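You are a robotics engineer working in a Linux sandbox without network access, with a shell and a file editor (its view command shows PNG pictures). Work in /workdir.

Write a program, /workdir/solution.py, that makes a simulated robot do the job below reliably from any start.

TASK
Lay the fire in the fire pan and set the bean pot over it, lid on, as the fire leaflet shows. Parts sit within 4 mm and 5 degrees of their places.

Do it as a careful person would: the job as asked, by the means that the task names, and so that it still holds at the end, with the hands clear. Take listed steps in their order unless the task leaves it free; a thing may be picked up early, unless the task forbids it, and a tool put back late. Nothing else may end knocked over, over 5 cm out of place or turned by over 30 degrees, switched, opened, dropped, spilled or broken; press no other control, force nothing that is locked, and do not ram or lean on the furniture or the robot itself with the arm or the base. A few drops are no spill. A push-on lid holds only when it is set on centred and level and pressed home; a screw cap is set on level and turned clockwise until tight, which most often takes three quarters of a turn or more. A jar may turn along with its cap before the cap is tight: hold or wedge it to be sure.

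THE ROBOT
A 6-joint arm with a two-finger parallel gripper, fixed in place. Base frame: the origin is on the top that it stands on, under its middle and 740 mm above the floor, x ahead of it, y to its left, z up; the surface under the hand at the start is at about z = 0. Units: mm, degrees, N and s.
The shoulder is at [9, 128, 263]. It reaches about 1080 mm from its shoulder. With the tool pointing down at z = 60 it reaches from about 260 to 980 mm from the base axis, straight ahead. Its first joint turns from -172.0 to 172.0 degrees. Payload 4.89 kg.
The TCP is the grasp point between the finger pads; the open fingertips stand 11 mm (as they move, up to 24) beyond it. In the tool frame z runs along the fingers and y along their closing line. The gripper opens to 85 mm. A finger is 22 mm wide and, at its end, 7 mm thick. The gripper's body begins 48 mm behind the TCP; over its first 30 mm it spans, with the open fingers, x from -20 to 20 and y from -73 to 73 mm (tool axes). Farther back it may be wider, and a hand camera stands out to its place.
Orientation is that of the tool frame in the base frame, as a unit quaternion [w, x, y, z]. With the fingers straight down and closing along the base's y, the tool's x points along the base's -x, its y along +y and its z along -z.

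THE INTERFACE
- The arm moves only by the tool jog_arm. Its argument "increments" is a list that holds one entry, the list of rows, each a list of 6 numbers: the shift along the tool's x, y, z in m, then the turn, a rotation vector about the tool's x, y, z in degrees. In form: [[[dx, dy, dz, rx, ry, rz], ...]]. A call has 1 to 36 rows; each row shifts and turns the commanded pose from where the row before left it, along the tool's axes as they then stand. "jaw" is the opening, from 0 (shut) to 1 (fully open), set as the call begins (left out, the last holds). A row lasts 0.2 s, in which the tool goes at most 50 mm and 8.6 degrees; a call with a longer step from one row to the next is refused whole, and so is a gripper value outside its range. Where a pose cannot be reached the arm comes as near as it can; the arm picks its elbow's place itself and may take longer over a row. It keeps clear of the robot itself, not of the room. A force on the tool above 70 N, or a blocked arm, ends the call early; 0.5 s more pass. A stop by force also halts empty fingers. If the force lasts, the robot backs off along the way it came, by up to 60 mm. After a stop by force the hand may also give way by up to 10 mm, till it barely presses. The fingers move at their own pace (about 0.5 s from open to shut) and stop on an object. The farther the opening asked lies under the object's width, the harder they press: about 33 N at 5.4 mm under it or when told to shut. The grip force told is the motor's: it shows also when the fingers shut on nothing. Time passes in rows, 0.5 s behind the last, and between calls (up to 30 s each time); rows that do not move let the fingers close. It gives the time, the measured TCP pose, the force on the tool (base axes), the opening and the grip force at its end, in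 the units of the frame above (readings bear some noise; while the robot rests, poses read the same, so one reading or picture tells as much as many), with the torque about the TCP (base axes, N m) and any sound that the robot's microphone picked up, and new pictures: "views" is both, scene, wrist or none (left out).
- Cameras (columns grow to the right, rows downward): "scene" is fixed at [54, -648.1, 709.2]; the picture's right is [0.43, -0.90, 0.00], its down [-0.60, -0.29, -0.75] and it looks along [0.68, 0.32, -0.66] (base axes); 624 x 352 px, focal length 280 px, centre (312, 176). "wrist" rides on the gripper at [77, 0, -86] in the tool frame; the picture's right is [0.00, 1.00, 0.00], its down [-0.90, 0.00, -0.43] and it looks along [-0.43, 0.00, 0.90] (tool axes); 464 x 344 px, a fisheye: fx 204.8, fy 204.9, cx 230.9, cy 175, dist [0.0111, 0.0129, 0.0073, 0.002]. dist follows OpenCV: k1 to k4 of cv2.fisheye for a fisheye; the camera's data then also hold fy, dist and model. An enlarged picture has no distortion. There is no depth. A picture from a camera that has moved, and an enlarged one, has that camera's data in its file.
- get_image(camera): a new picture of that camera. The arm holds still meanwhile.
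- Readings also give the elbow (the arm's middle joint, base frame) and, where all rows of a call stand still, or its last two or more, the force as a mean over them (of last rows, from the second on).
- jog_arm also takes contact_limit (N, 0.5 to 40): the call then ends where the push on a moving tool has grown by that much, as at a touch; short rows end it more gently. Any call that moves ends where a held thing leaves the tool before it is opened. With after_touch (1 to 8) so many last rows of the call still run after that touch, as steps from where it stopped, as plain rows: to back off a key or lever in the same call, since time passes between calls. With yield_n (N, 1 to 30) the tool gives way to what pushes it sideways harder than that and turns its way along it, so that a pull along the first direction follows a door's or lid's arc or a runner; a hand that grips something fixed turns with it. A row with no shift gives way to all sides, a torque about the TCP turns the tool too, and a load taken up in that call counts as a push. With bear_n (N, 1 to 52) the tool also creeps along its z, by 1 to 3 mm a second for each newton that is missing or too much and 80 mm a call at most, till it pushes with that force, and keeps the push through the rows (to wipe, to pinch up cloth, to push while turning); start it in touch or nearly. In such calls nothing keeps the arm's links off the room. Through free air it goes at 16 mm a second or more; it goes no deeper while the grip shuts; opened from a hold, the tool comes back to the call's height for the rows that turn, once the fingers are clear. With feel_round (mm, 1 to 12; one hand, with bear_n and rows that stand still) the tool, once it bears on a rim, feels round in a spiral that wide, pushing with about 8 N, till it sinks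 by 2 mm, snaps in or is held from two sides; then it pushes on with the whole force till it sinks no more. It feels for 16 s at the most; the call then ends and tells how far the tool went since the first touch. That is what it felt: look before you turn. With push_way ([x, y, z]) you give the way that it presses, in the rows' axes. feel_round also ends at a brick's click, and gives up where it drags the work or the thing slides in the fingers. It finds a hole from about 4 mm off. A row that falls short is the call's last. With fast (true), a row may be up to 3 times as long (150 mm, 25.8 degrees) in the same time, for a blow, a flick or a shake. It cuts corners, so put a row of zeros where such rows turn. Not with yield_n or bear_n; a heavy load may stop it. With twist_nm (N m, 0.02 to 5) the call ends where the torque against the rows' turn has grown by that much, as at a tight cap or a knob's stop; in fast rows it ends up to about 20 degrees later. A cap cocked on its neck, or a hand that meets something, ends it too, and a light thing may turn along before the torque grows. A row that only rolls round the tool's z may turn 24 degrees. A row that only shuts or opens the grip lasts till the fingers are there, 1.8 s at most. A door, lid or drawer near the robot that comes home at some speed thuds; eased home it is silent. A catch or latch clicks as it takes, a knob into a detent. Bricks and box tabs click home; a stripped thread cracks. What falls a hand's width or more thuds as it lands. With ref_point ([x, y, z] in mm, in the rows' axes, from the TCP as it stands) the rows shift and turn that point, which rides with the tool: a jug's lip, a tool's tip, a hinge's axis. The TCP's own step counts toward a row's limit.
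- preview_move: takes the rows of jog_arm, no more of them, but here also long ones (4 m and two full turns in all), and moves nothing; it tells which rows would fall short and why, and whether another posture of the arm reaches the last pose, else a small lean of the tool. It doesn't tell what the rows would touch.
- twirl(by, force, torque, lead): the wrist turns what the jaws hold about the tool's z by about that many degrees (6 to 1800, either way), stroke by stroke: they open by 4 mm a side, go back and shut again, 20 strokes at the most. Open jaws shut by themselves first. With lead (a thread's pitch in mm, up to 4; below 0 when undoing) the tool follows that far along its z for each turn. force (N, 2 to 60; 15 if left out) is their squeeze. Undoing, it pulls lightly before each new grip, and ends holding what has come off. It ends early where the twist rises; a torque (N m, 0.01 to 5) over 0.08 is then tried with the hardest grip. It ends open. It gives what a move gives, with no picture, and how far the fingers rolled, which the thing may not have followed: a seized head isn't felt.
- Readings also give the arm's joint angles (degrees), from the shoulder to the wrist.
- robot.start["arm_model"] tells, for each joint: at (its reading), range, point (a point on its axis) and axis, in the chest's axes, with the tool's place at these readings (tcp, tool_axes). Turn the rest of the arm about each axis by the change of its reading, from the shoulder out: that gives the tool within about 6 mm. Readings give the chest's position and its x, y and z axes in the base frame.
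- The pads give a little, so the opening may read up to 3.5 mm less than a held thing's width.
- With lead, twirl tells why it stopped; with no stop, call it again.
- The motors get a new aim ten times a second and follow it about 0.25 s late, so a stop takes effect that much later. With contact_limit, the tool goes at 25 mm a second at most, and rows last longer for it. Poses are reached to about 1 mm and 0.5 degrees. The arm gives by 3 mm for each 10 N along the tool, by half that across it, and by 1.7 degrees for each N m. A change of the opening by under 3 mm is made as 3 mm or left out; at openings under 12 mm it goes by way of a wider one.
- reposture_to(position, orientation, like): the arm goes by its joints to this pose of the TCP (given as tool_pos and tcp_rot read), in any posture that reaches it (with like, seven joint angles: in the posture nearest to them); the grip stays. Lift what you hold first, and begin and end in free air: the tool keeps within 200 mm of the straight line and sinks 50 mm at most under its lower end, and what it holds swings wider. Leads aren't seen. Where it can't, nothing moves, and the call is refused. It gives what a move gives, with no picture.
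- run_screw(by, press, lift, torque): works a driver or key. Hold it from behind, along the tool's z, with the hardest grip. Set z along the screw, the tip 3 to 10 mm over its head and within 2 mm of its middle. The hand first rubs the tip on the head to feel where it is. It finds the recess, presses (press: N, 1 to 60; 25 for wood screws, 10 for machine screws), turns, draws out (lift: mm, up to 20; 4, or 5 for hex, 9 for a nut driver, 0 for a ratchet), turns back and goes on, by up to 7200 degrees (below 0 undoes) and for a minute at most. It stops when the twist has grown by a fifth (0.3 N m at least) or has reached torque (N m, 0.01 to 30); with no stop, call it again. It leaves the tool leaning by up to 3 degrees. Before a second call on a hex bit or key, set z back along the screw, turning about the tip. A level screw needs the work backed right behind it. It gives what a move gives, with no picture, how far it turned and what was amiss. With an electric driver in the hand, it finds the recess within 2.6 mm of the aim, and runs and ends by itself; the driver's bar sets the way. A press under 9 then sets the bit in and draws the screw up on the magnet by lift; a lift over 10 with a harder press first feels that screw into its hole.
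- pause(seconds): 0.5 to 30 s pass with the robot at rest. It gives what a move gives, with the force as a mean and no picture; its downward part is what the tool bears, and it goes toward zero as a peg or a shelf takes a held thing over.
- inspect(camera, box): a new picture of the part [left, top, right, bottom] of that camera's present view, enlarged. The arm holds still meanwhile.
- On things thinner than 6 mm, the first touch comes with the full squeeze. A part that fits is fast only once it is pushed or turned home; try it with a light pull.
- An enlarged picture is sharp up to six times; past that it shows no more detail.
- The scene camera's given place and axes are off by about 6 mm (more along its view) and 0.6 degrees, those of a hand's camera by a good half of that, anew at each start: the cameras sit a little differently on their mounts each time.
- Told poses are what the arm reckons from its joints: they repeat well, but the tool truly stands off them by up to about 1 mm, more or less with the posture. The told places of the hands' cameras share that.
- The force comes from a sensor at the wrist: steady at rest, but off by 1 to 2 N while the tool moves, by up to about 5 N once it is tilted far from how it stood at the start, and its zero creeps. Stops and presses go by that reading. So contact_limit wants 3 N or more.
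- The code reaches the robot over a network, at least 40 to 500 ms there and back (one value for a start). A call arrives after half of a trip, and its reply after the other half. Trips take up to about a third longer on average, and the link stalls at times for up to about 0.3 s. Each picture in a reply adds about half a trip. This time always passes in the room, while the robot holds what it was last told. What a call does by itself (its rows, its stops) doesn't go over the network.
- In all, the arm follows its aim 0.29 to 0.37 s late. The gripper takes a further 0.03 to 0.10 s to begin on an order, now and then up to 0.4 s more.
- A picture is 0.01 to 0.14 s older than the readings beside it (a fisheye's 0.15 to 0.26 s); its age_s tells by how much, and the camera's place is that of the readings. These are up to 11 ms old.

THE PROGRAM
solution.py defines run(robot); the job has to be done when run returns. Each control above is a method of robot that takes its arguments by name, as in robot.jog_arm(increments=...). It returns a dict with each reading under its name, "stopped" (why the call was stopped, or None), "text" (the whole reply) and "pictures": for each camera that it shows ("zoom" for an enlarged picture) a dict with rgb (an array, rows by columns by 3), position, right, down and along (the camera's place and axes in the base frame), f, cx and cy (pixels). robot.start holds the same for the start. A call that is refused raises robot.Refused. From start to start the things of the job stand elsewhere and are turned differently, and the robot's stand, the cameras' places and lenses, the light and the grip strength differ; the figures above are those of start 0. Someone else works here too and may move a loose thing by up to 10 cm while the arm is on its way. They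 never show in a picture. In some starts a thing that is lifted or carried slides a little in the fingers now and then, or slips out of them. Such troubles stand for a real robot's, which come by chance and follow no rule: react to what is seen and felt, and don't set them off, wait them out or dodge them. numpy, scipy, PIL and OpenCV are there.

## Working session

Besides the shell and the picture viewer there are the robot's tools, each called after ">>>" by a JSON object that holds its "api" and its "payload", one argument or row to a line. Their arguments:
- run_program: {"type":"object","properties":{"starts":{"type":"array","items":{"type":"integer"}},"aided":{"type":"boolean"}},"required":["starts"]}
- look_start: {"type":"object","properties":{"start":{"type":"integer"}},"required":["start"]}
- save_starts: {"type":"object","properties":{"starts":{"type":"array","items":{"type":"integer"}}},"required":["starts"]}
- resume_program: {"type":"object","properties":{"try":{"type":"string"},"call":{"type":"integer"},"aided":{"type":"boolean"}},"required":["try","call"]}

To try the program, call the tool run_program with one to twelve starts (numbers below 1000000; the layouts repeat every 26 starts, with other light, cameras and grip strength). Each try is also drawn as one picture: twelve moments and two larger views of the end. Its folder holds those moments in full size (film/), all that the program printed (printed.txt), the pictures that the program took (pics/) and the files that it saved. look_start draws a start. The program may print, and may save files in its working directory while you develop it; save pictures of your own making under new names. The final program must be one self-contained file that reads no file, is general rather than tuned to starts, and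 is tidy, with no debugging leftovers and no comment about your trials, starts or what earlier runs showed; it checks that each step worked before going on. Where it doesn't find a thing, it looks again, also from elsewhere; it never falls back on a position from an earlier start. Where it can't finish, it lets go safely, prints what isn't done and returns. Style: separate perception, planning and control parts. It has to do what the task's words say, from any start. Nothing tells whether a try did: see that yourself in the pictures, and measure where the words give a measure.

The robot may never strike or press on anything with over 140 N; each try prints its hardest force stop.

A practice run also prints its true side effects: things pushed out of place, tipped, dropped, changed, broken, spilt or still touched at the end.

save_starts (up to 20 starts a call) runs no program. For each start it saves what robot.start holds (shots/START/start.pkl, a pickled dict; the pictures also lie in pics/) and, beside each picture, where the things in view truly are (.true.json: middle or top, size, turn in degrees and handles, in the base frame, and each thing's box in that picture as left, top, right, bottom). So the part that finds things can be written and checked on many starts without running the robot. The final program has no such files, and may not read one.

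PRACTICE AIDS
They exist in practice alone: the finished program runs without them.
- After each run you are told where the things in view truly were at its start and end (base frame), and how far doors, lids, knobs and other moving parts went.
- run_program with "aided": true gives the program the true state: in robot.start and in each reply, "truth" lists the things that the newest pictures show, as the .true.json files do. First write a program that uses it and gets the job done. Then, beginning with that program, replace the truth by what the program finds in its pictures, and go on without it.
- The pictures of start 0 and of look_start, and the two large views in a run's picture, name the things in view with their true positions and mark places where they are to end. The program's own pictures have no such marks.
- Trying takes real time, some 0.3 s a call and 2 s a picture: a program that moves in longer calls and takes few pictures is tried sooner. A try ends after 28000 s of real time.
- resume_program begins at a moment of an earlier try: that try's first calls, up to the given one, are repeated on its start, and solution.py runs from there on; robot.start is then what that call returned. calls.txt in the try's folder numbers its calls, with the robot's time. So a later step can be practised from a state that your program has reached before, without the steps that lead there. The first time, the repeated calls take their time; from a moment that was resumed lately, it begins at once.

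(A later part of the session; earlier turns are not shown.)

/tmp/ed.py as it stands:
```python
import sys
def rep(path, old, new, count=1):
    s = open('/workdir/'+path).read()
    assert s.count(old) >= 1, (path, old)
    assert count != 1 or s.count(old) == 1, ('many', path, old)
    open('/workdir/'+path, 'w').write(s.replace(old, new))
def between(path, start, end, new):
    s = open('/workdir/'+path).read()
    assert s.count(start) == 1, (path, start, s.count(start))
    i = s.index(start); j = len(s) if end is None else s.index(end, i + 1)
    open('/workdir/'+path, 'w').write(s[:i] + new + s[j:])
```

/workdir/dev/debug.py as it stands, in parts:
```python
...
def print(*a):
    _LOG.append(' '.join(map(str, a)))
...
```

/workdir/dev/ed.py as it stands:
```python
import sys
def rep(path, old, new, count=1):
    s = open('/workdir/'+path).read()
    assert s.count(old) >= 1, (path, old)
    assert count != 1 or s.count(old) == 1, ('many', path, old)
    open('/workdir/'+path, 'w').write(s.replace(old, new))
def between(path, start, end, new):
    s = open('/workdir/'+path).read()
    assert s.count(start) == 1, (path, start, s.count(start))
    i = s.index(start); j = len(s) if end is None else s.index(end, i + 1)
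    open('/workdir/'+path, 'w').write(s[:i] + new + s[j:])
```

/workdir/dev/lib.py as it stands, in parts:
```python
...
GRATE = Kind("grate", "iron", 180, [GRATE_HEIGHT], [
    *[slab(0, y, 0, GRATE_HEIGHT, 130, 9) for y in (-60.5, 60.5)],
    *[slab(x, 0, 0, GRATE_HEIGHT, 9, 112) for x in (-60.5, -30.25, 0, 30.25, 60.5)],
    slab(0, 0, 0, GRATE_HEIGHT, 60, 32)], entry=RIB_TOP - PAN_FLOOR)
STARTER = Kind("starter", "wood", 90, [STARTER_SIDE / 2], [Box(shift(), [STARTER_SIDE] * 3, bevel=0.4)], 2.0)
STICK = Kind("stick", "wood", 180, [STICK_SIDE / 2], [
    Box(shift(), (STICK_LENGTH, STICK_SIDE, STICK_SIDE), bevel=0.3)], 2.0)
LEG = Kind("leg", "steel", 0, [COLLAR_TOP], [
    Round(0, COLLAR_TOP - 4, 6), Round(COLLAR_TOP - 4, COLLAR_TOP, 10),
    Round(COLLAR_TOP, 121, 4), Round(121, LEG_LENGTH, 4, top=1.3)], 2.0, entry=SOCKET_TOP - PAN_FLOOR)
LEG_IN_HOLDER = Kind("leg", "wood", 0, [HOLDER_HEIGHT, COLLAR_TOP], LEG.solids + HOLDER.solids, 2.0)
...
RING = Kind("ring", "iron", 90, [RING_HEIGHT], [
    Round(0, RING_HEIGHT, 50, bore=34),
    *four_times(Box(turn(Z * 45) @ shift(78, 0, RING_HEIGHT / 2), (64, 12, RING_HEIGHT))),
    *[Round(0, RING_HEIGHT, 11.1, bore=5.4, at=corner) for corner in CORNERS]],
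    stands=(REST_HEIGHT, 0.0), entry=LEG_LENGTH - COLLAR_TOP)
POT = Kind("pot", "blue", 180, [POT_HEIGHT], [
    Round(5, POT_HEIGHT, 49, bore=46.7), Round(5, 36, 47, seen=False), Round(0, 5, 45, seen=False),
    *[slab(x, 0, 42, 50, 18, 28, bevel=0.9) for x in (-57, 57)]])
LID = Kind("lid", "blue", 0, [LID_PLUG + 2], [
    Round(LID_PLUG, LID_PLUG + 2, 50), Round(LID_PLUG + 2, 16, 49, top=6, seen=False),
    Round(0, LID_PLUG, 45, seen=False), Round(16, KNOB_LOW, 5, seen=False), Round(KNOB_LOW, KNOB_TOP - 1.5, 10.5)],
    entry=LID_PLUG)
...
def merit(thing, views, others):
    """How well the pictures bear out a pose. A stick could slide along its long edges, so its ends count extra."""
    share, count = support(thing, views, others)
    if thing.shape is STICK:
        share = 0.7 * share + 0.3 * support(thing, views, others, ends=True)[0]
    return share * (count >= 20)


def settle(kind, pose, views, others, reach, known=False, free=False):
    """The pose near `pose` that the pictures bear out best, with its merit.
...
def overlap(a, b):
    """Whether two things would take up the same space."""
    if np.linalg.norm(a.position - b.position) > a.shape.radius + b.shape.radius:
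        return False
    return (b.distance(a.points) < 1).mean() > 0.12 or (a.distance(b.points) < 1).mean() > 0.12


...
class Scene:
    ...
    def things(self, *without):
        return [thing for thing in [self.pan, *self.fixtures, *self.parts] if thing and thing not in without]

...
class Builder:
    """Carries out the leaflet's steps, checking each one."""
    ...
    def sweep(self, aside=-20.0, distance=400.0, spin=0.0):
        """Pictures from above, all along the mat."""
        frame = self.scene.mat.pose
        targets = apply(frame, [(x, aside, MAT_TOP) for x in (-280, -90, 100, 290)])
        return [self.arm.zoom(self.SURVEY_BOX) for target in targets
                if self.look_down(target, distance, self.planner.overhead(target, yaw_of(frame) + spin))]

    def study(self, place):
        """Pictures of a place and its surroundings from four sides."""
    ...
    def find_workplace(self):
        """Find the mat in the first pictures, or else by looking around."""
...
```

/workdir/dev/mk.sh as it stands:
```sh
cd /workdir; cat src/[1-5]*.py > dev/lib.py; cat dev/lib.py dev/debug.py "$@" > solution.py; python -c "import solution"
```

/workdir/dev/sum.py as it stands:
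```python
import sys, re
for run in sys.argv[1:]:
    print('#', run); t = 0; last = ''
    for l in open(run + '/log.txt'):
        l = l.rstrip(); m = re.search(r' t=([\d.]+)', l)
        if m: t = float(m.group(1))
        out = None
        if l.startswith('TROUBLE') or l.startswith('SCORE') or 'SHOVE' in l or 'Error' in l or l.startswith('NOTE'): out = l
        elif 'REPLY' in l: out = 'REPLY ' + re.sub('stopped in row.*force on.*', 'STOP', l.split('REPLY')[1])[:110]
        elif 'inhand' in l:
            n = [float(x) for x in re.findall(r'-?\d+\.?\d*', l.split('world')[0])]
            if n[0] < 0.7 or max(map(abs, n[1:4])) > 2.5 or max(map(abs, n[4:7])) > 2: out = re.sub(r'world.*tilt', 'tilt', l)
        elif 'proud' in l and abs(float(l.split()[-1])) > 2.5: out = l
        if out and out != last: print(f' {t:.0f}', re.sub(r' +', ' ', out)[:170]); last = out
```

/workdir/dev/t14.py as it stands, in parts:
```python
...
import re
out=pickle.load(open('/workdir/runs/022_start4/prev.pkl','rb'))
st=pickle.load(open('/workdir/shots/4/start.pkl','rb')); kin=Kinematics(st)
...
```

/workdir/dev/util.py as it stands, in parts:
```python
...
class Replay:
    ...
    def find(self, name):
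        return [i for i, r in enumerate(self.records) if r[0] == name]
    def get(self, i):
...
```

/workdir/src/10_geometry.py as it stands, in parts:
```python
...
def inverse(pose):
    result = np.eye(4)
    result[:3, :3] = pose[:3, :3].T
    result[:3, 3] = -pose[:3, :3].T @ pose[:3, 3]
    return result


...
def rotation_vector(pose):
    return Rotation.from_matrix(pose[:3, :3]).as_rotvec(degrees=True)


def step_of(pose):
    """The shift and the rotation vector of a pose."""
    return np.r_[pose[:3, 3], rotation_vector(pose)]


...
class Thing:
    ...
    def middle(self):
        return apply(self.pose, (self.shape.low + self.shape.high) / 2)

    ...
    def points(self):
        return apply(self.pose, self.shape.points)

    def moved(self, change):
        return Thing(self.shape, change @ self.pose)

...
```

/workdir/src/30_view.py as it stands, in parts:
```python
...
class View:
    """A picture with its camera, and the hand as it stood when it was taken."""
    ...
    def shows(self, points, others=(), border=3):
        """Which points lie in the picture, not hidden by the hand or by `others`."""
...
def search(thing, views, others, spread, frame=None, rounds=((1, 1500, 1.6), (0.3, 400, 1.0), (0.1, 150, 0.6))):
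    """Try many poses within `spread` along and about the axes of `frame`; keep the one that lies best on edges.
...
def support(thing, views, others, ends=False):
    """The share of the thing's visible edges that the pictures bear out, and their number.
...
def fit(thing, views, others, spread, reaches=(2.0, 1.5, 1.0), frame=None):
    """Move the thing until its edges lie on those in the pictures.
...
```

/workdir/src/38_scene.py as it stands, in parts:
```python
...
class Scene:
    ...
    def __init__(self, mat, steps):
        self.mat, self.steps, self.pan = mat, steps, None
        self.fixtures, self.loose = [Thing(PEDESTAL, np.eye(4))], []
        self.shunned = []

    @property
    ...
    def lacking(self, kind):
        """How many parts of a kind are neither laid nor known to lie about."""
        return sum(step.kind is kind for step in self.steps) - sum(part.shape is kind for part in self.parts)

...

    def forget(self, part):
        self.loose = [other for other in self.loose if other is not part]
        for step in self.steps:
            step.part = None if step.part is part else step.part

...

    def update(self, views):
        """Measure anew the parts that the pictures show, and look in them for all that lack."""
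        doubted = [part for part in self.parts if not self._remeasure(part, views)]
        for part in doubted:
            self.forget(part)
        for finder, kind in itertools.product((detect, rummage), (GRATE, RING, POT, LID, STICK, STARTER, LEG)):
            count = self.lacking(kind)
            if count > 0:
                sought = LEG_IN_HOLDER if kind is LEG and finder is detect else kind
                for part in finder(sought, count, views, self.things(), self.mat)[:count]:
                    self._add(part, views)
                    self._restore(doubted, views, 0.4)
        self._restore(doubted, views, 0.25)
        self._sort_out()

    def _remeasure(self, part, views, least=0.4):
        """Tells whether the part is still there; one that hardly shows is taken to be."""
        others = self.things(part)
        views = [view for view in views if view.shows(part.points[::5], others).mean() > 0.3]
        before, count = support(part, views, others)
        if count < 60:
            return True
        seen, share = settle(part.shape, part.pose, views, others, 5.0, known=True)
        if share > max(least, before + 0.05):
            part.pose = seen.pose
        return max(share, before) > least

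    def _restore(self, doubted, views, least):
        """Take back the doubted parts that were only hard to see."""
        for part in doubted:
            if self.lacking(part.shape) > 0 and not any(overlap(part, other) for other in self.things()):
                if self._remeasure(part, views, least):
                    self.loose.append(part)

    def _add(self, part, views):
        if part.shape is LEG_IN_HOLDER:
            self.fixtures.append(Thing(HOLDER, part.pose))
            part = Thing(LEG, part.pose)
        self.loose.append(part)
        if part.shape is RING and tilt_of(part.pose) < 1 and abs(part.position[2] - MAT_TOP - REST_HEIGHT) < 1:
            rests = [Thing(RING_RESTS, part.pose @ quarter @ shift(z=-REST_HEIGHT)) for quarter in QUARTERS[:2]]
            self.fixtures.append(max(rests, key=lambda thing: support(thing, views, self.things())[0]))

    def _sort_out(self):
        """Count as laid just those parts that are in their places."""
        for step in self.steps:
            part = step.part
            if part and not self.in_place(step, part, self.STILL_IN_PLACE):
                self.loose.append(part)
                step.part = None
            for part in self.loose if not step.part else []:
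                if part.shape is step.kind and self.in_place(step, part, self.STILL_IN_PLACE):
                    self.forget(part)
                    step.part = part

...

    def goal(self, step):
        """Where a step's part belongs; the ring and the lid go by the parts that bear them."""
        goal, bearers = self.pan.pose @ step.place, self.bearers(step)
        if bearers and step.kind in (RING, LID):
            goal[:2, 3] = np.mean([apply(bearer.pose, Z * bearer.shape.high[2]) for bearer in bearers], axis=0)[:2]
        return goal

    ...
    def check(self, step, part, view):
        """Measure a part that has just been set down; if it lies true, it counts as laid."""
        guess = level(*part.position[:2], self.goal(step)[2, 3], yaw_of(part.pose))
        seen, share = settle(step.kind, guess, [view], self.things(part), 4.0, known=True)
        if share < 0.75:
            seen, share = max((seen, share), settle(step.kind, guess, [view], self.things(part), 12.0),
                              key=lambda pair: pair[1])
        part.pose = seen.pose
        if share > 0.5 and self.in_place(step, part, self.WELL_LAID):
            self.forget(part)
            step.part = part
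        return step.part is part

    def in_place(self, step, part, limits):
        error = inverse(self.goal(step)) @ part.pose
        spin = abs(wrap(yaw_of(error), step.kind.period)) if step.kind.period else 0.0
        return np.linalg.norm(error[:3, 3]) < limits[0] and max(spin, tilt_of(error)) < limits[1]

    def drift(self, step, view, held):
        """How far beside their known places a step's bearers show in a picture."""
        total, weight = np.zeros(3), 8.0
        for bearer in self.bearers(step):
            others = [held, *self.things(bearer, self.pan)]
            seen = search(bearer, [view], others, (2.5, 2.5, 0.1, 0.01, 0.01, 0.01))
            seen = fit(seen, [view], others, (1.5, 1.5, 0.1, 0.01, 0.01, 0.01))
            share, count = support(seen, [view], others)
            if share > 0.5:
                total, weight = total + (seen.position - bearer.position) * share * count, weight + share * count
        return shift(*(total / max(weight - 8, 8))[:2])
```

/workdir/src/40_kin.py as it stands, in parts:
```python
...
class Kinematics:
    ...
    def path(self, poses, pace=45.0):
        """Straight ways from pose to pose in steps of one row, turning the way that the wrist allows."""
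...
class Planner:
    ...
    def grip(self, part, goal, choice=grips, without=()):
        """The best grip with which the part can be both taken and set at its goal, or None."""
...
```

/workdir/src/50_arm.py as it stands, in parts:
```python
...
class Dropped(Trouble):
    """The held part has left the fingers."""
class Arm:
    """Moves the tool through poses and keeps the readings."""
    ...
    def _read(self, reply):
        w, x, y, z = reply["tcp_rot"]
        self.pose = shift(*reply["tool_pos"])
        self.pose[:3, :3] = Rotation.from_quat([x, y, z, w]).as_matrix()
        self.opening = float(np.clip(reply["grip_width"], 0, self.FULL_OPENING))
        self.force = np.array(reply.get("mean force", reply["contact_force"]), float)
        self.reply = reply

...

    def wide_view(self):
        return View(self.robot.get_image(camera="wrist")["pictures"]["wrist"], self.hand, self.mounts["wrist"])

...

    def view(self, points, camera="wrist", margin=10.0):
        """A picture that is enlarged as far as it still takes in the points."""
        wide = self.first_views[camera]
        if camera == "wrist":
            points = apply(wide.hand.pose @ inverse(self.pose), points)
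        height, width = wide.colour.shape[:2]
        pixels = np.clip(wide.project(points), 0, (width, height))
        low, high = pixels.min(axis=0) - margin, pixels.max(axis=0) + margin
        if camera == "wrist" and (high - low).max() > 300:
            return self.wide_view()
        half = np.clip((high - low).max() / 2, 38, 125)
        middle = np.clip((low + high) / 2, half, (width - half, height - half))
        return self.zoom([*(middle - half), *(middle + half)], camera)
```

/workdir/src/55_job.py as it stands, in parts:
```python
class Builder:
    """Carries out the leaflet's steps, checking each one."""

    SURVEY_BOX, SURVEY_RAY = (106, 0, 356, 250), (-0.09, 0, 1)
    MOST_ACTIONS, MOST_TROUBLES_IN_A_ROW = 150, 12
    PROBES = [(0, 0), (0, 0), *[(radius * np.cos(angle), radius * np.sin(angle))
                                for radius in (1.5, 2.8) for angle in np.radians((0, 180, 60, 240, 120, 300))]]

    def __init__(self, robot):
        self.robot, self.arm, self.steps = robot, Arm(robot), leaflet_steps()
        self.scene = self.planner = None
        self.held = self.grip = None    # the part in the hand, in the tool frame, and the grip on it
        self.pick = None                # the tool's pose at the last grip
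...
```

```bash
cd /workdir && python dev/sum.py runs/023_start4 runs/023_start7 | head -50; grep side runs/023_start4/log.txt; grep -n "update" runs/023_start7/log.txt | cut -c1-330 | head -12
```

```text
# runs/023_start4
 60 REPLY stopped in row 1: the held thing left the tool; the commanded pose is now the measured one
 60 TROUBLE the grate - it slipped out of the fingers t=60.3
 84  inhand grate share 0.80 shift [ 0.02 -0.73 4.36] rot [-0.18 -0.9 -0.19] tilt 1.1 | est-true [ 0.39 -2.49 1.04] 0.4 T0
 171  inhand stick share 0.79 shift [ 1.62 -0.38 -2.55] rot [0.15 0.4 0.05] tilt 0.2 | est-true [ 1.19 -2.4 1.68] 0.1 T0
 427  inhand pot share 0.91 shift [-1.06 4.18 3.35] rot [-4.08 -1.42 0.13] tilt 4.6 | est-true [ 0.11 -2.61 -0.03] -0.7 T4
 464 SCORE gra 0.5/0 sta 1.0/0 sti 1.4/0 sti 1.4/0 sti 1.0/0 sti 1.0/0 sti 1.4/0 sti 1.4/0 sti 1.0/0 sti 2.0/0 leg 0.1/-0 leg 0.1/-0 leg 0.1/-0 leg 0.1/0 rin 1.0/0 pot 1.4/2 l
# runs/023_start7
 202 REPLY stopped in row 8: the held thing left the tool; the commanded pose is now the measured one
 202 TROUBLE a stick of layer 2 - it slipped out of the fingers t=201.5
 277 TROUBLE a stick of layer 2 - it is no longer where it was t=277.3
 470 REPLY stopped in row 5: the held thing left the tool; the commanded pose is now the measured one
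 470 TROUBLE a leg - it slipped out of the fingers t=470.4
 718 TROUBLE a leg - it is nowhere to be seen t=718.1
 855 TROUBLE a leg - it is nowhere to be seen t=855.0
 996 TROUBLE a leg - it is nowhere to be seen t=995.8
 996 NOTE clear [('stick', 637, 165, 54), ('stick', 596, 122, 72), ('stick', 596, 203, 72), ('stick', 636, 162, 90), ('stick', 556, 162, 90)]
 1168 NOTE clear [('stick', 637, 165, 54), ('stick', 596, 122, 72), ('stick', 596, 203, 72), ('stick', 636, 162, 90)]
 1190 NOTE clear [('stick', 637, 165, 54), ('stick', 596, 122, 72), ('stick', 596, 203, 72)]
 1213 NOTE clear [('stick', 637, 165, 54), ('stick', 596, 122, 72)]
 1353 TROUBLE a leg - it is nowhere to be seen t=1353.3
 1449 TROUBLE a leg - it is nowhere to be seen t=1448.9
 1449 NOTE clear [('stick', 591, 123, 36), ('stick', 556, 161, 54), ('stick', 635, 164, 54), ('stick', 596, 122, 72), ('stick', 595, 203, 72), ('stick', 636, 163, 90), ('stick'
 1594 NOTE clear [('stick', 591, 123, 36), ('stick', 556, 161, 54), ('stick', 635, 164, 54), ('stick', 596, 122, 72), ('stick', 595, 203, 72), ('stick', 636, 163, 90)]
 1616 NOTE clear [('stick', 591, 123, 36), ('stick', 556, 161, 54), ('stick', 635, 164, 54), ('stick', 596, 122, 72), ('stick', 595, 203, 72)]
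 1639 NOTE clear [('stick', 591, 123, 36), ('stick', 556, 161, 54), ('stick', 635, 164, 54), ('stick', 596, 122, 72)]
 1662 NOTE clear [('stick', 591, 123, 36), ('stick', 556, 161, 54), ('stick', 635, 164, 54)]
 1687 NOTE clear [('stick', 591, 123, 36), ('stick', 635, 164, 54)]
 1882 TROUBLE a leg - it is nowhere to be seen t=1882.5
 1972 TROUBLE a leg - it is nowhere to be seen t=1971.8
 2072 TROUBLE a leg - it is nowhere to be seen t=2072.2
 2072 NOTE clear [('stick', 555, 156, 54), ('stick', 596, 122, 72), ('stick', 596, 203, 72), ('stick', 635, 163, 90), ('stick', 555, 161, 90)]
 2210 NOTE clear [('stick', 555, 156, 54), ('stick', 596, 122, 72), ('stick', 596, 203, 72), ('stick', 635, 163, 90)]
 2232 NOTE clear [('stick', 555, 156, 54), ('stick', 596, 122, 72), ('stick', 596, 203, 72)]
 2257 NOTE clear [('stick', 555, 156, 54), ('stick', 596, 122, 72)]
 2294  inhand stick share 0.75 shift [-1.02 0. -6.48] rot [-0.45 -4.08 -0.39] tilt 4.1 | est-true [-0.17 -0.41 6.58] 0.0 T91
 2301  proud 9.4
 2303 TROUBLE a stick of layer 2 - it does not go into its place t=2302.7
 2303 NOTE put back
 2512 TROUBLE a leg - it is nowhere to be seen t=2511.7
 2512 NOTE clear [('stick', 589, 204, 36), ('stick', 555, 157, 52), ('stick', 637, 165, 54), ('stick', 595, 122, 72), ('stick', 595, 202, 72), ('stick', 636, 162, 90), ('stick'
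 2646 NOTE clear [('stick', 589, 204, 36), ('stick', 555, 157, 52), ('stick', 637, 165, 54), ('stick', 595, 122, 72), ('stick', 595, 202, 72), ('stick', 636, 162, 90)]
 2668 NOTE clear [('stick', 589, 204, 36), ('stick', 555, 157, 52), ('stick', 637, 165, 54), ('stick', 595, 122, 72), ('stick', 595, 202, 72)]
 2688 REPLY heard: thud / stopped in row 19: the held thing left the tool; the commanded pose is now the measured one
 2688 TROUBLE a stick of layer 1 - it slipped out of the fingers t=2688.4
 2900 TROUBLE a leg - it is nowhere to be seen t=2900.2
 2904 SCORE gra 1.1/0 sta 1.4/0 sti 0.0/0 sti 1.4/0 sti 0.0/0 sti 2.2/0 sti 1.0/0 sti 1.0/0 sti 2.0/0 sti 1.0/0 leg 0.1/0 leg 1.0/-0 leg 1.0/0 leg ? rin ? pot ? lid ?
  [5] side True pan 0.59/505
  [11] side True pan 0.59/528 gra 0.90/287
  [17] side True pan 0.60/569 gra 0.90/300 sta 0.87/117
  [23] side True pan 0.57/478 gra 0.82/179 sta 0.00/0 sti 0.80/67
  [29] side True pan 0.62/575 gra 0.83/160 sta 0.82/52 sti 0.85/116 sti 0.88/139
  [35] side True pan 0.61/510 sta 0.81/87 sti 0.81/91 sti 0.86/127 sti 0.88/144
  [41] side True pan 0.59/494 sti 0.80/62 sti 0.86/119 sti 0.88/135 sti 0.87/75
  [47] side True pan 0.62/543 sti 0.83/119 sti 0.85/122 sti 0.84/114 sti 0.81/144
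  [53] side True pan 0.61/475 sti 0.76/88 sti 0.76/85 sti 0.80/141 sti 0.84/116
  [59] side True pan 0.61/492 sti 0.70/74 sti 0.78/120 sti 0.81/85 sti 0.80/134
  [65] side True pan 0.61/492 sti 0.76/113 sti 0.84/97 sti 0.82/144 sti 0.81/144
  [71] side True pan 0.62/489 sti 0.81/97 sti 0.80/144 sti 0.83/144 leg 0.72/115
  [77] side True pan 0.60/480 sti 0.79/144 sti 0.79/144 leg 0.73/115 leg 0.73/119
  [83] side True pan 0.61/470 sti 0.75/92 leg 0.70/101 leg 0.76/119 leg 0.72/119
  [89] side True pan 0.59/462 leg 0.45/37 leg 0.72/119 leg 0.76/119 leg 0.77/118
  [95] side True pan 0.58/454 leg 0.48/75 leg 0.64/81 leg 0.64/77 rin 0.88/388
  [101] side True pan 0.58/452 leg 0.63/81 leg 0.63/77 rin 0.87/333 pot 0.73/280
  [109] side True pan 0.58/444 leg 0.57/77 rin 0.88/333 pot 0.56/142 lid 0.61/200
2:  [] update 5 cpu=59 built 0 lacking 2: grate [801, 193, 18]; ring [279, 171, 25]; pot [945, 217, 40]; lid [265, -7, 30]; stick [945, -55, 21]; stick [689, -22, 21]; stick [949, 11, 21]; stick [792, 10, 21]; stick [959, 66, 21]; stick [780, -87, 9]; stick [561, -42, 21]; starter [372, -99, 15]; leg [430, 137, 76]; leg [430, 19
3:  [] update 4 cpu=77 built 0 lacking 1: grate [801, 193, 18]; ring [279, 172, 25]; pot [945, 217, 40]; lid [265, -5, 30]; stick [945, -55, 21]; stick [689, -22, 21]; stick [949, 11, 21]; stick [792, 10, 21]; stick [959, 65, 21]; stick [780, -87, 9]; stick [561, -42, 21]; starter [371, -97, 15]; leg [430, 137, 76]; leg [430, 19
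71:  [30] update 4 cpu=104 built 4 lacking 1: ring [279, 172, 25]; pot [943, 217, 40]; lid [265, -5, 30]; stick [943, -53, 21]; stick [948, 12, 21]; stick [957, 67, 21]; stick [779, -86, 9]; leg [430, 137, 76]; leg [430, 192, 76]; leg [431, 82, 76]; leg [430, 248, 76]; stick [743, 47, 21]
72:  [34] update 4 cpu=107 built 4 lacking 0: ring [280, 169, 25]; pot [943, 217, 40]; lid [265, -5, 30]; stick [943, -53, 21]; stick [948, 12, 21]; stick [957, 67, 21]; stick [779, -84, 9]; leg [430, 135, 76]; leg [429, 190, 76]; leg [431, 80, 76]; leg [429, 246, 76]; stick [743, 47, 21]; stick [420, -5, 21]
92:  [46] update 4 cpu=133 built 3 lacking 1: ring [278, 172, 25]; pot [943, 217, 40]; lid [265, -5, 30]; stick [943, -53, 21]; stick [948, 12, 21]; stick [957, 67, 21]; stick [779, -84, 9]; leg [428, 138, 76]; leg [429, 190, 76]; leg [429, 82, 76]; leg [429, 246, 76]; grate [594, 166, 21]; stick [593, 205, 36]
93:  [50] update 4 cpu=147 built 5 lacking 0: ring [279, 169, 25]; pot [943, 217, 40]; lid [265, -5, 30]; stick [943, -53, 21]; stick [948, 12, 21]; stick [957, 67, 21]; stick [779, -84, 9]; leg [430, 135, 76]; leg [429, 190, 76]; leg [431, 81, 76]; leg [429, 246, 76]; stick [507, 14, 20] T2
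176:  [86] update 4 cpu=179 built 10 lacking 1: ring [279, 171, 25]; pot [943, 217, 40]; lid [265, -7, 30]; leg [429, 192, 76]; leg [431, 83, 76]; leg [429, 247, 76]
177:  [90] update 4 cpu=203 built 10 lacking 1: ring [280, 169, 25]; pot [943, 217, 40]; lid [265, -7, 30]; leg [429, 191, 76]; leg [430, 80, 76]; leg [428, 246, 76]
178:  [94] update 4 cpu=226 built 9 lacking 1: ring [279, 172, 25]; pot [946, 216, 40]; lid [265, -7, 30]; leg [429, 192, 76]; leg [430, 82, 76]; leg [429, 247, 76]; stick [589, 203, 36]
179:  [98] update 4 cpu=248 built 9 lacking 1: ring [279, 172, 25]; pot [946, 216, 40]; lid [265, -7, 30]; leg [429, 192, 76]; leg [430, 82, 76]; leg [429, 247, 76]; stick [589, 203, 36]
180:  [102] update 4 cpu=270 built 10 lacking 1: ring [278, 171, 25]; pot [946, 216, 40]; lid [265, -7, 30]; leg [429, 192, 76]; leg [430, 82, 76]; leg [429, 249, 76]
227:  [124] update 4 cpu=298 built 13 lacking 1: ring [278, 171, 25]; pot [942, 218, 40]; lid [265, -7, 30]
```

```bash
cd /workdir/dev && cat > t15.py <<'E'
from util import *
for run in sys.argv[1:]:
    R = Replay('/workdir/runs/'+run)
    for i in R.find('update')[:7]:
        (scene, views), _ = R.get(i); out=[]
        for v in views:
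            others = scene.things(scene.pan)
            if v.shows(scene.pan.points).mean() < 0.6: out.append('-'); continue
            s = fit(search(scene.pan, [v], others, (8,8,0.1,0.01,0.01,1)), [v], others, (3,3,0.1,0.01,0.01,1))
            out.append(f"{(s.position-scene.pan.position)[:2].round(1)} {support(s,[v],others)[0]:.2f} a{v.picture.get('age_s')}")
        print(i, ' | '.join(out))
    print(views[0].mount[:3,3], rotation_vector(views[0].mount), views[0].picture['rgb'].shape, views[0].picture['f'])
E
python t15.py 023_start7 023_start4; head -12 ../runs/023_start7/calls.txt | cut -c1-150
```

```text
9 [-3.3 -0.6] 0.57 a0.251 | [0.3 0.6] 0.67 a0.252 | [ 0.5 -0.1] 0.72 a0.243 | - | [-1.7  0. ] 0.61 a0.243
14 [-3.5  2. ] 0.64 a0.234 | [0.6 0.9] 0.69 a0.245 | [ 0.9 -0.3] 0.75 a0.246 | -
78 [-2.2  0.3] 0.66 a0.247 | [0.8 1. ] 0.71 a0.223 | [-1.6  0.2] 0.70 a0.22 | [-0.6 -1.8] 0.68 a0.24
83 [-0.8  0.3] 0.70 a0.235 | [1.7 0.6] 0.76 a0.221 | [-0.7  1.3] 0.68 a0.242 | [ 0.1 -0.2] 0.74 a0.241
106 - | - | [-0.6  4.2] 0.60 a0.243 | -
111 [-0.5  1.1] 0.68 a0.235 | [1.6 1. ] 0.75 a0.242 | [-0.7  1.2] 0.71 a0.249 | [ 0.1 -0.5] 0.77 a0.225
186 [0.1 1.8] 0.59 a0.243 | [1.8 1.4] 0.64 a0.252 | [-0.5  2.5] 0.65 a0.226 | -
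[ 4.16  0.41 -2.23] [ 0.21  0.54 -0.14] (464, 464, 3) 335.3
9 [-1.  -0.5] 0.54 a0.182 | [ 1.7 -0.1] 0.62 a0.208 | [ 1.6 -0.1] 0.68 a0.181 | - | [-1.6  0.1] 0.60 a0.206
21 - | - | - | [-0.  -0.7] 0.61 a0.197
247 [ 1.9 -1.6] 0.54 a0.209 | [ 2.4 -0.3] 0.65 a0.207 | [-0.3  1.1] 0.67 a0.191 | [0.1 0.8] 0.67 a0.202
[-3.95 -0.82 -5.74] [-0.24  0.07 -0.11] (464, 464, 3) 334.0
1 2.9 s jog_arm
2 3.1 s inspect
3 5.0 s jog_arm
4 5.2 s inspect
5 7.2 s jog_arm
6 7.3 s inspect
7 8.9 s jog_arm
8 9.1 s inspect
9 14.4 s jog_arm
10 14.6 s inspect
11 18.7 s jog_arm
12 18.9 s inspect
```

```bash
cd /workdir && cat > dev/exp_lag.py <<'E'
def _run(robot):
    b = Builder(robot); b.find_workplace(); arm = b.arm
    inner = arm.zoom
    def zoom(box, camera='wrist'):
        p0 = arm.pose; v1 = inner(box, camera); r = robot.pause(seconds=1.0); v2 = inner(box, camera)
        g = [cv2.cvtColor(v.picture['rgb'], cv2.COLOR_RGB2GRAY).astype(np.float32)[:300] for v in (v1, v2)]
        s = cv2.phaseCorrelate(*g, cv2.createHanningWindow(g[0].shape[::-1], cv2.CV_32F))[0]
        print('NOTE shift px', np.array(s), 'cam', v2.told[:3, 3] - v1.told[:3, 3], rotation_vector(inverse(v1.told) @ v2.told), 'tool', np.array(r['tool_pos']) - p0[:3, 3], 'aim', step_of(inverse(arm.aim) @ p0))
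        return v2
    arm.zoom = zoom
    b.sweep(); b.study(np.array([595, 163, 0.])); b.study(np.array([450, 0, 0.]))
E
sh dev/mk.sh dev/exp_lag.py
```

```text
(no output)
```

>>> {"api": "run_program", "payload": {
  "starts": [7]
}}

```text
start 7: the program ran to its end; ended at 56 s after 49 calls; force stops 0; side effects: none; picture: runs/024_start7/film.png
truly, at the start (base frame, mm): fire grate middle [800.0, 193.0, 18.0], turned 0.0 degrees; fire starter middle [370.0, -97.0, 15.0], turned 152.0 degrees; kindling stick middle [561.0, -41.0, 21.0], turned -27.0 degrees; kindling stick middle [419.0, -2.0, 21.0], turned 12.0 degrees; kindling stick middle [957.0, 66.0, 21.0], turned 179.0 degrees; kindling stick middle [790.0, 11.0, 21.0], turned 0.0 degrees; kindling stick middle [777.0, -86.0, 9.0], turned 174.0 degrees; kindling stick middle [687.0, -19.0, 21.0], turned 89.0 degrees; kindling stick middle [947.0, 11.0, 21.0], turned 0.0 degrees; kindling stick middle [942.0, -54.0, 21.0], turned -156.0 degrees; steel leg middle [430.0, 83.0, 76.0], turned 0.0 degrees; steel leg middle [430.0, 138.0, 76.0], turned 0.0 degrees; steel leg middle [430.0, 193.0, 76.0], turned 0.0 degrees; steel leg middle [430.0, 248.0, 76.0], turned 0.0 degrees; pot ring middle [280.0, 173.0, 25.0], turned 0.0 degrees; blue bean pot middle [945.0, 217.0, 40.0], turned -18.0 degrees
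truly, at the end (base frame, mm): fire grate middle [800.0, 193.0, 18.0], turned 0.0 degrees; fire starter middle [370.0, -97.0, 15.0], turned 152.0 degrees; kindling stick middle [561.0, -41.0, 21.0], turned -27.0 degrees; kindling stick middle [419.0, -2.0, 21.0], turned 12.0 degrees; kindling stick middle [957.0, 66.0, 21.0], turned 179.0 degrees; kindling stick middle [790.0, 11.0, 21.0], turned 0.0 degrees; kindling stick middle [777.0, -86.0, 9.0], turned 174.0 degrees; kindling stick middle [687.0, -19.0, 21.0], turned 89.0 degrees; kindling stick middle [947.0, 11.0, 21.0], turned 0.0 degrees; kindling stick middle [942.0, -54.0, 21.0], turned -156.0 degrees; steel leg middle [430.0, 83.0, 76.0], turned 0.0 degrees; steel leg middle [430.0, 138.0, 76.0], turned 0.0 degrees; steel leg middle [430.0, 193.0, 76.0], turned 0.0 degrees; steel leg middle [430.0, 248.0, 76.0], turned 0.0 degrees; pot ring middle [280.0, 173.0, 25.0], turned 0.0 degrees; blue bean pot middle [945.0, 217.0, 40.0], turned -18.0 degrees
```

```bash
cd /workdir && grep NOTE runs/024_start7/log.txt
```

```text
NOTE shift px [1.65 0.67] cam [0.2 0.1 0.2] [ 0.03 -0.07 -0.02] tool [ 0.1 -0.3  0.1] aim [ 0.54  1.1   0.59 -0.23 -0.11  0.  ]
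NOTE shift px [ 0.06 -1.18] cam [-0.2  0.   0. ] [-0.07 -0.    0.  ] tool [-0.1 -0.1  0.1] aim [ 0.04 -0.    0.39  0.    0.23  0.  ]
NOTE shift px [-0.02 -1.05] cam [-0.3 -0.1  0. ] [-0.05  0.    0.01] tool [-0.1 -0.1 -0.2] aim [0.04 0.1  0.09 0.   0.11 0.  ]
NOTE shift px [ 0.19 -2.65] cam [ 0.   0.  -0.4] [-0.05  0.01  0.  ] tool [0.6 0.  0.1] aim [ 1.05 -0.05 -0.04 -0.09  0.24  0.13]
NOTE shift px [-0.07  1.19] cam [0.3 0.1 0.1] [ 0.05 -0.02 -0.02] tool [0.3 0.  0.1] aim [ 0.29  0.83  0.57 -0.34 -0.11  0.11]
NOTE shift px [-1.43 -0.73] cam [ 0.1 -0.5  0.1] [-0.03  0.05  0.03] tool [ 0.1 -0.3  0. ] aim [ 0.69  0.27 -0.23 -0.11  0.    0.11]
NOTE shift px [-0.34  0.43] cam [0.  0.1 0. ] [0.01 0.   0.07] tool [0.1 0.2 0.2] aim [-0.71  0.37  0.07  0.08  0.08  0.16]
NOTE shift px [ 2.31 -0.8 ] cam [-0.3  0.   0.1] [-0.01 -0.08 -0.04] tool [ 0.1  0.1 -0.3] aim [-0.21  0.13 -0.13 -0.08  0.24  0.32]
NOTE shift px [0.91 1.61] cam [0.2 0.2 0. ] [ 0.05 -0.02 -0.08] tool [-0.1  0.   0.1] aim [ 0.29  0.23  0.27 -0.34 -0.23 -0.11]
NOTE shift px [-1.88 -0.75] cam [ 0.  -0.5  0. ] [-0.01  0.06  0.01] tool [ 0.2 -0.3  0. ] aim [ 0.19  0.57 -0.13  0.   -0.11 -0.23]
NOTE shift px [-0.08  0.2 ] cam [0.  0.  0.1] [ 0.02 -0.    0.03] tool [0.  0.  0.1] aim [-0.81  0.27  0.57  0.24 -0.08 -0.  ]
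NOTE shift px [ 1.82 -0.49] cam [-0.1  0.   0.2] [-0.01 -0.05 -0.03] tool [0. 0. 0.] aim [-0.11  0.03  0.37  0.    0.   -0.  ]
```

```bash
cd /workdir && cat > /tmp/e4.py <<'E'
import sys; sys.path.insert(0,'/workdir/dev')
from ed import *
A='src/50_arm.py'
between(A,'    def wide_view(self):','    def view(self','''    def come_to_rest(self):
        """The hand's camera lags behind the readings, so its pictures are true only after a short rest."""
        self._read(self.robot.pause(seconds=0.5))

    def wide_view(self):
        self.come_to_rest()
        return View(self.robot.get_image(camera="wrist")["pictures"]["wrist"], self.hand, self.mounts["wrist"])

    def zoom(self, box, camera="wrist"):
        self.come_to_rest()
        picture = self.robot.inspect(camera=camera, box=[int(value) for value in box])["pictures"]["zoom"]
        return View(picture, self.hand, self.mounts[camera])

''')
rep(A,'''        self.force = np.array(reply.get("mean force", reply["contact_force"]), float)
''','')
S='src/38_scene.py'
rep(S,'''        self.shunned = []
''','''        self.shunned = []       # spaces that the hand keeps out of
        self.traces = []        # parts as they lay before they were taken or lost from sight
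        self.suspects = []      # laid parts that the fixed camera has once failed to show
''')
rep(S,'''    def forget(self, part):
''','''    def forget(self, part):
        self.traces = [part, *(other for other in self.traces if other is not part)]
''')
between(S,'    def update(self, views):','    def _add(self','''    def update(self, views):
        """Measure anew the parts that the pictures show, and look in them for all that lack."""
        laid = [step for step in self.steps if step.part]
        doubted = [part for part in self.parts if self._remeasure(part, views, unseen=1.0) < 0.4]
        for part in doubted:
            self.forget(part)
        self._restore(self.traces, views, 0.5)
        for finder, kind in itertools.product((detect, rummage), (GRATE, RING, POT, LID, STICK, STARTER, LEG)):
            count = self.lacking(kind)
            if count > 0:
                sought = LEG_IN_HOLDER if kind is LEG and finder is detect else kind
                for part in finder(sought, count, views, self.things(), self.mat)[:count]:
                    self._add(part, views)
                    self._restore(doubted, views, 0.4, unseen=1.0)
        self._restore(doubted, views, 0.25, unseen=1.0)
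        for step in self.steps:
            self._sort_out(step, self.STILL_IN_PLACE if step in laid else self.WELL_LAID)

    def _remeasure(self, part, views, unseen):
        """Move a part to where it shows clearly better, if anywhere; gives its merit, or `unseen` if it hardly shows."""
        others = self.things(part)
        views = [view for view in views if view.shows(part.points[::5], others).mean() > 0.15]
        if support(part, views, others)[1] < 60:
            return unseen
        before = merit(part, views, others)
        seen, share = settle(part.shape, part.pose, views, others, 5.0, known=True)
        if share > max(0.45, before + 0.12):
            part.pose, before = seen.pose, share
        return before

    def _restore(self, traces, views, least, unseen=0.0):
        """Take back the parts that still lie where they did, or do so again."""
        for part in traces:
            if self.lacking(part.shape) > 0 and not any(overlap(part, other) for other in self.parts):
                if self._remeasure(part, views, unseen) > least:
                    self.loose.append(part)

''')
between(S,'    def _sort_out(self):','    def goal(self','''    def _sort_out(self, step, limits):
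        """Count a step as done if one of the parts is in its place, and else as open."""
        if step.part:
            self.loose.append(step.part)
        step.part = next((part for part in self.loose
                          if part.shape is step.kind and self.in_place(step, part, limits)), None)
        self.loose = [part for part in self.loose if part is not step.part]

    def undisturbed(self, view, held=()):
        """Whether the fixed camera shows the laid parts still lying there, as far as it shows them."""
        def missing(thing):
            share, count = support(thing, [view], [*held, *self.things(thing)])
            return count >= 50 and share < 0.3

        suspects = [part for part in self.built if part not in self.suspects and missing(part)]
        self.suspects += suspects
        return not suspects or missing(self.pan)

''')
rep(S,'''        if share > 0.5 and self.in_place(step, part, self.WELL_LAID):
            self.forget(part)
            step.part = part
''','''        if share > 0.5:
            self._sort_out(step, self.WELL_LAID)
''')
rep('src/55_job.py',"= 150, 12","= 150, 9")
E
python /tmp/e4.py
cat > dev/inject.py <<'E'


# ---- fault injection: let go of the held part on its way
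_INJECT = dict(p=0.33, armed=None, rng=None, left=7)
_inner_approach = Builder.approach
def _approach(b, goal, height):
    I = _INJECT
    I['rng'] = I['rng'] or np.random.default_rng(int(abs(b.robot.start['pictures']['scene']['position'][0] + b.robot.start['pictures']['scene']['f']) * 1000) + 1)
    p = I['p'] * {'ring': 1.6, 'lid': 1.5, 'stick': 0.9}.get(b.held.shape.name, 1)
    I['armed'] = b if I['left'] > 0 and I['rng'].random() < p else None
    try: return _inner_approach(b, goal, height)
    finally: I['armed'] = None
Builder.approach = _approach
_plain_follow = Arm.follow
def _dropping_follow(arm, poses, **o):
    I = _INJECT; b = I['armed']
    if b is None: return _plain_follow(arm, poses, **o)
    I['armed'] = None; I['left'] -= 1
    most = 3 if b.held.shape is POT else min(len(poses), 7) if I['rng'].random() < 0.5 else len(poses)
    k = int(I['rng'].integers(1, most + 1))
    _plain_follow(arm, poses[:k])
    print('NOTE INJECT', b.held.shape.name, f'row {k}/{len(poses)} at', b.held.moved(arm.pose).middle.round())
    _plain_follow(arm, [arm.aim], jaw=min(1, (b.grip.opening + 8) / 85))
    arm.come_to_rest()
    raise Dropped('it slipped out of the fingers')
Arm.follow = _dropping_follow
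E
sh dev/mk.sh dev/inject.py
```

```text
(no output)
```

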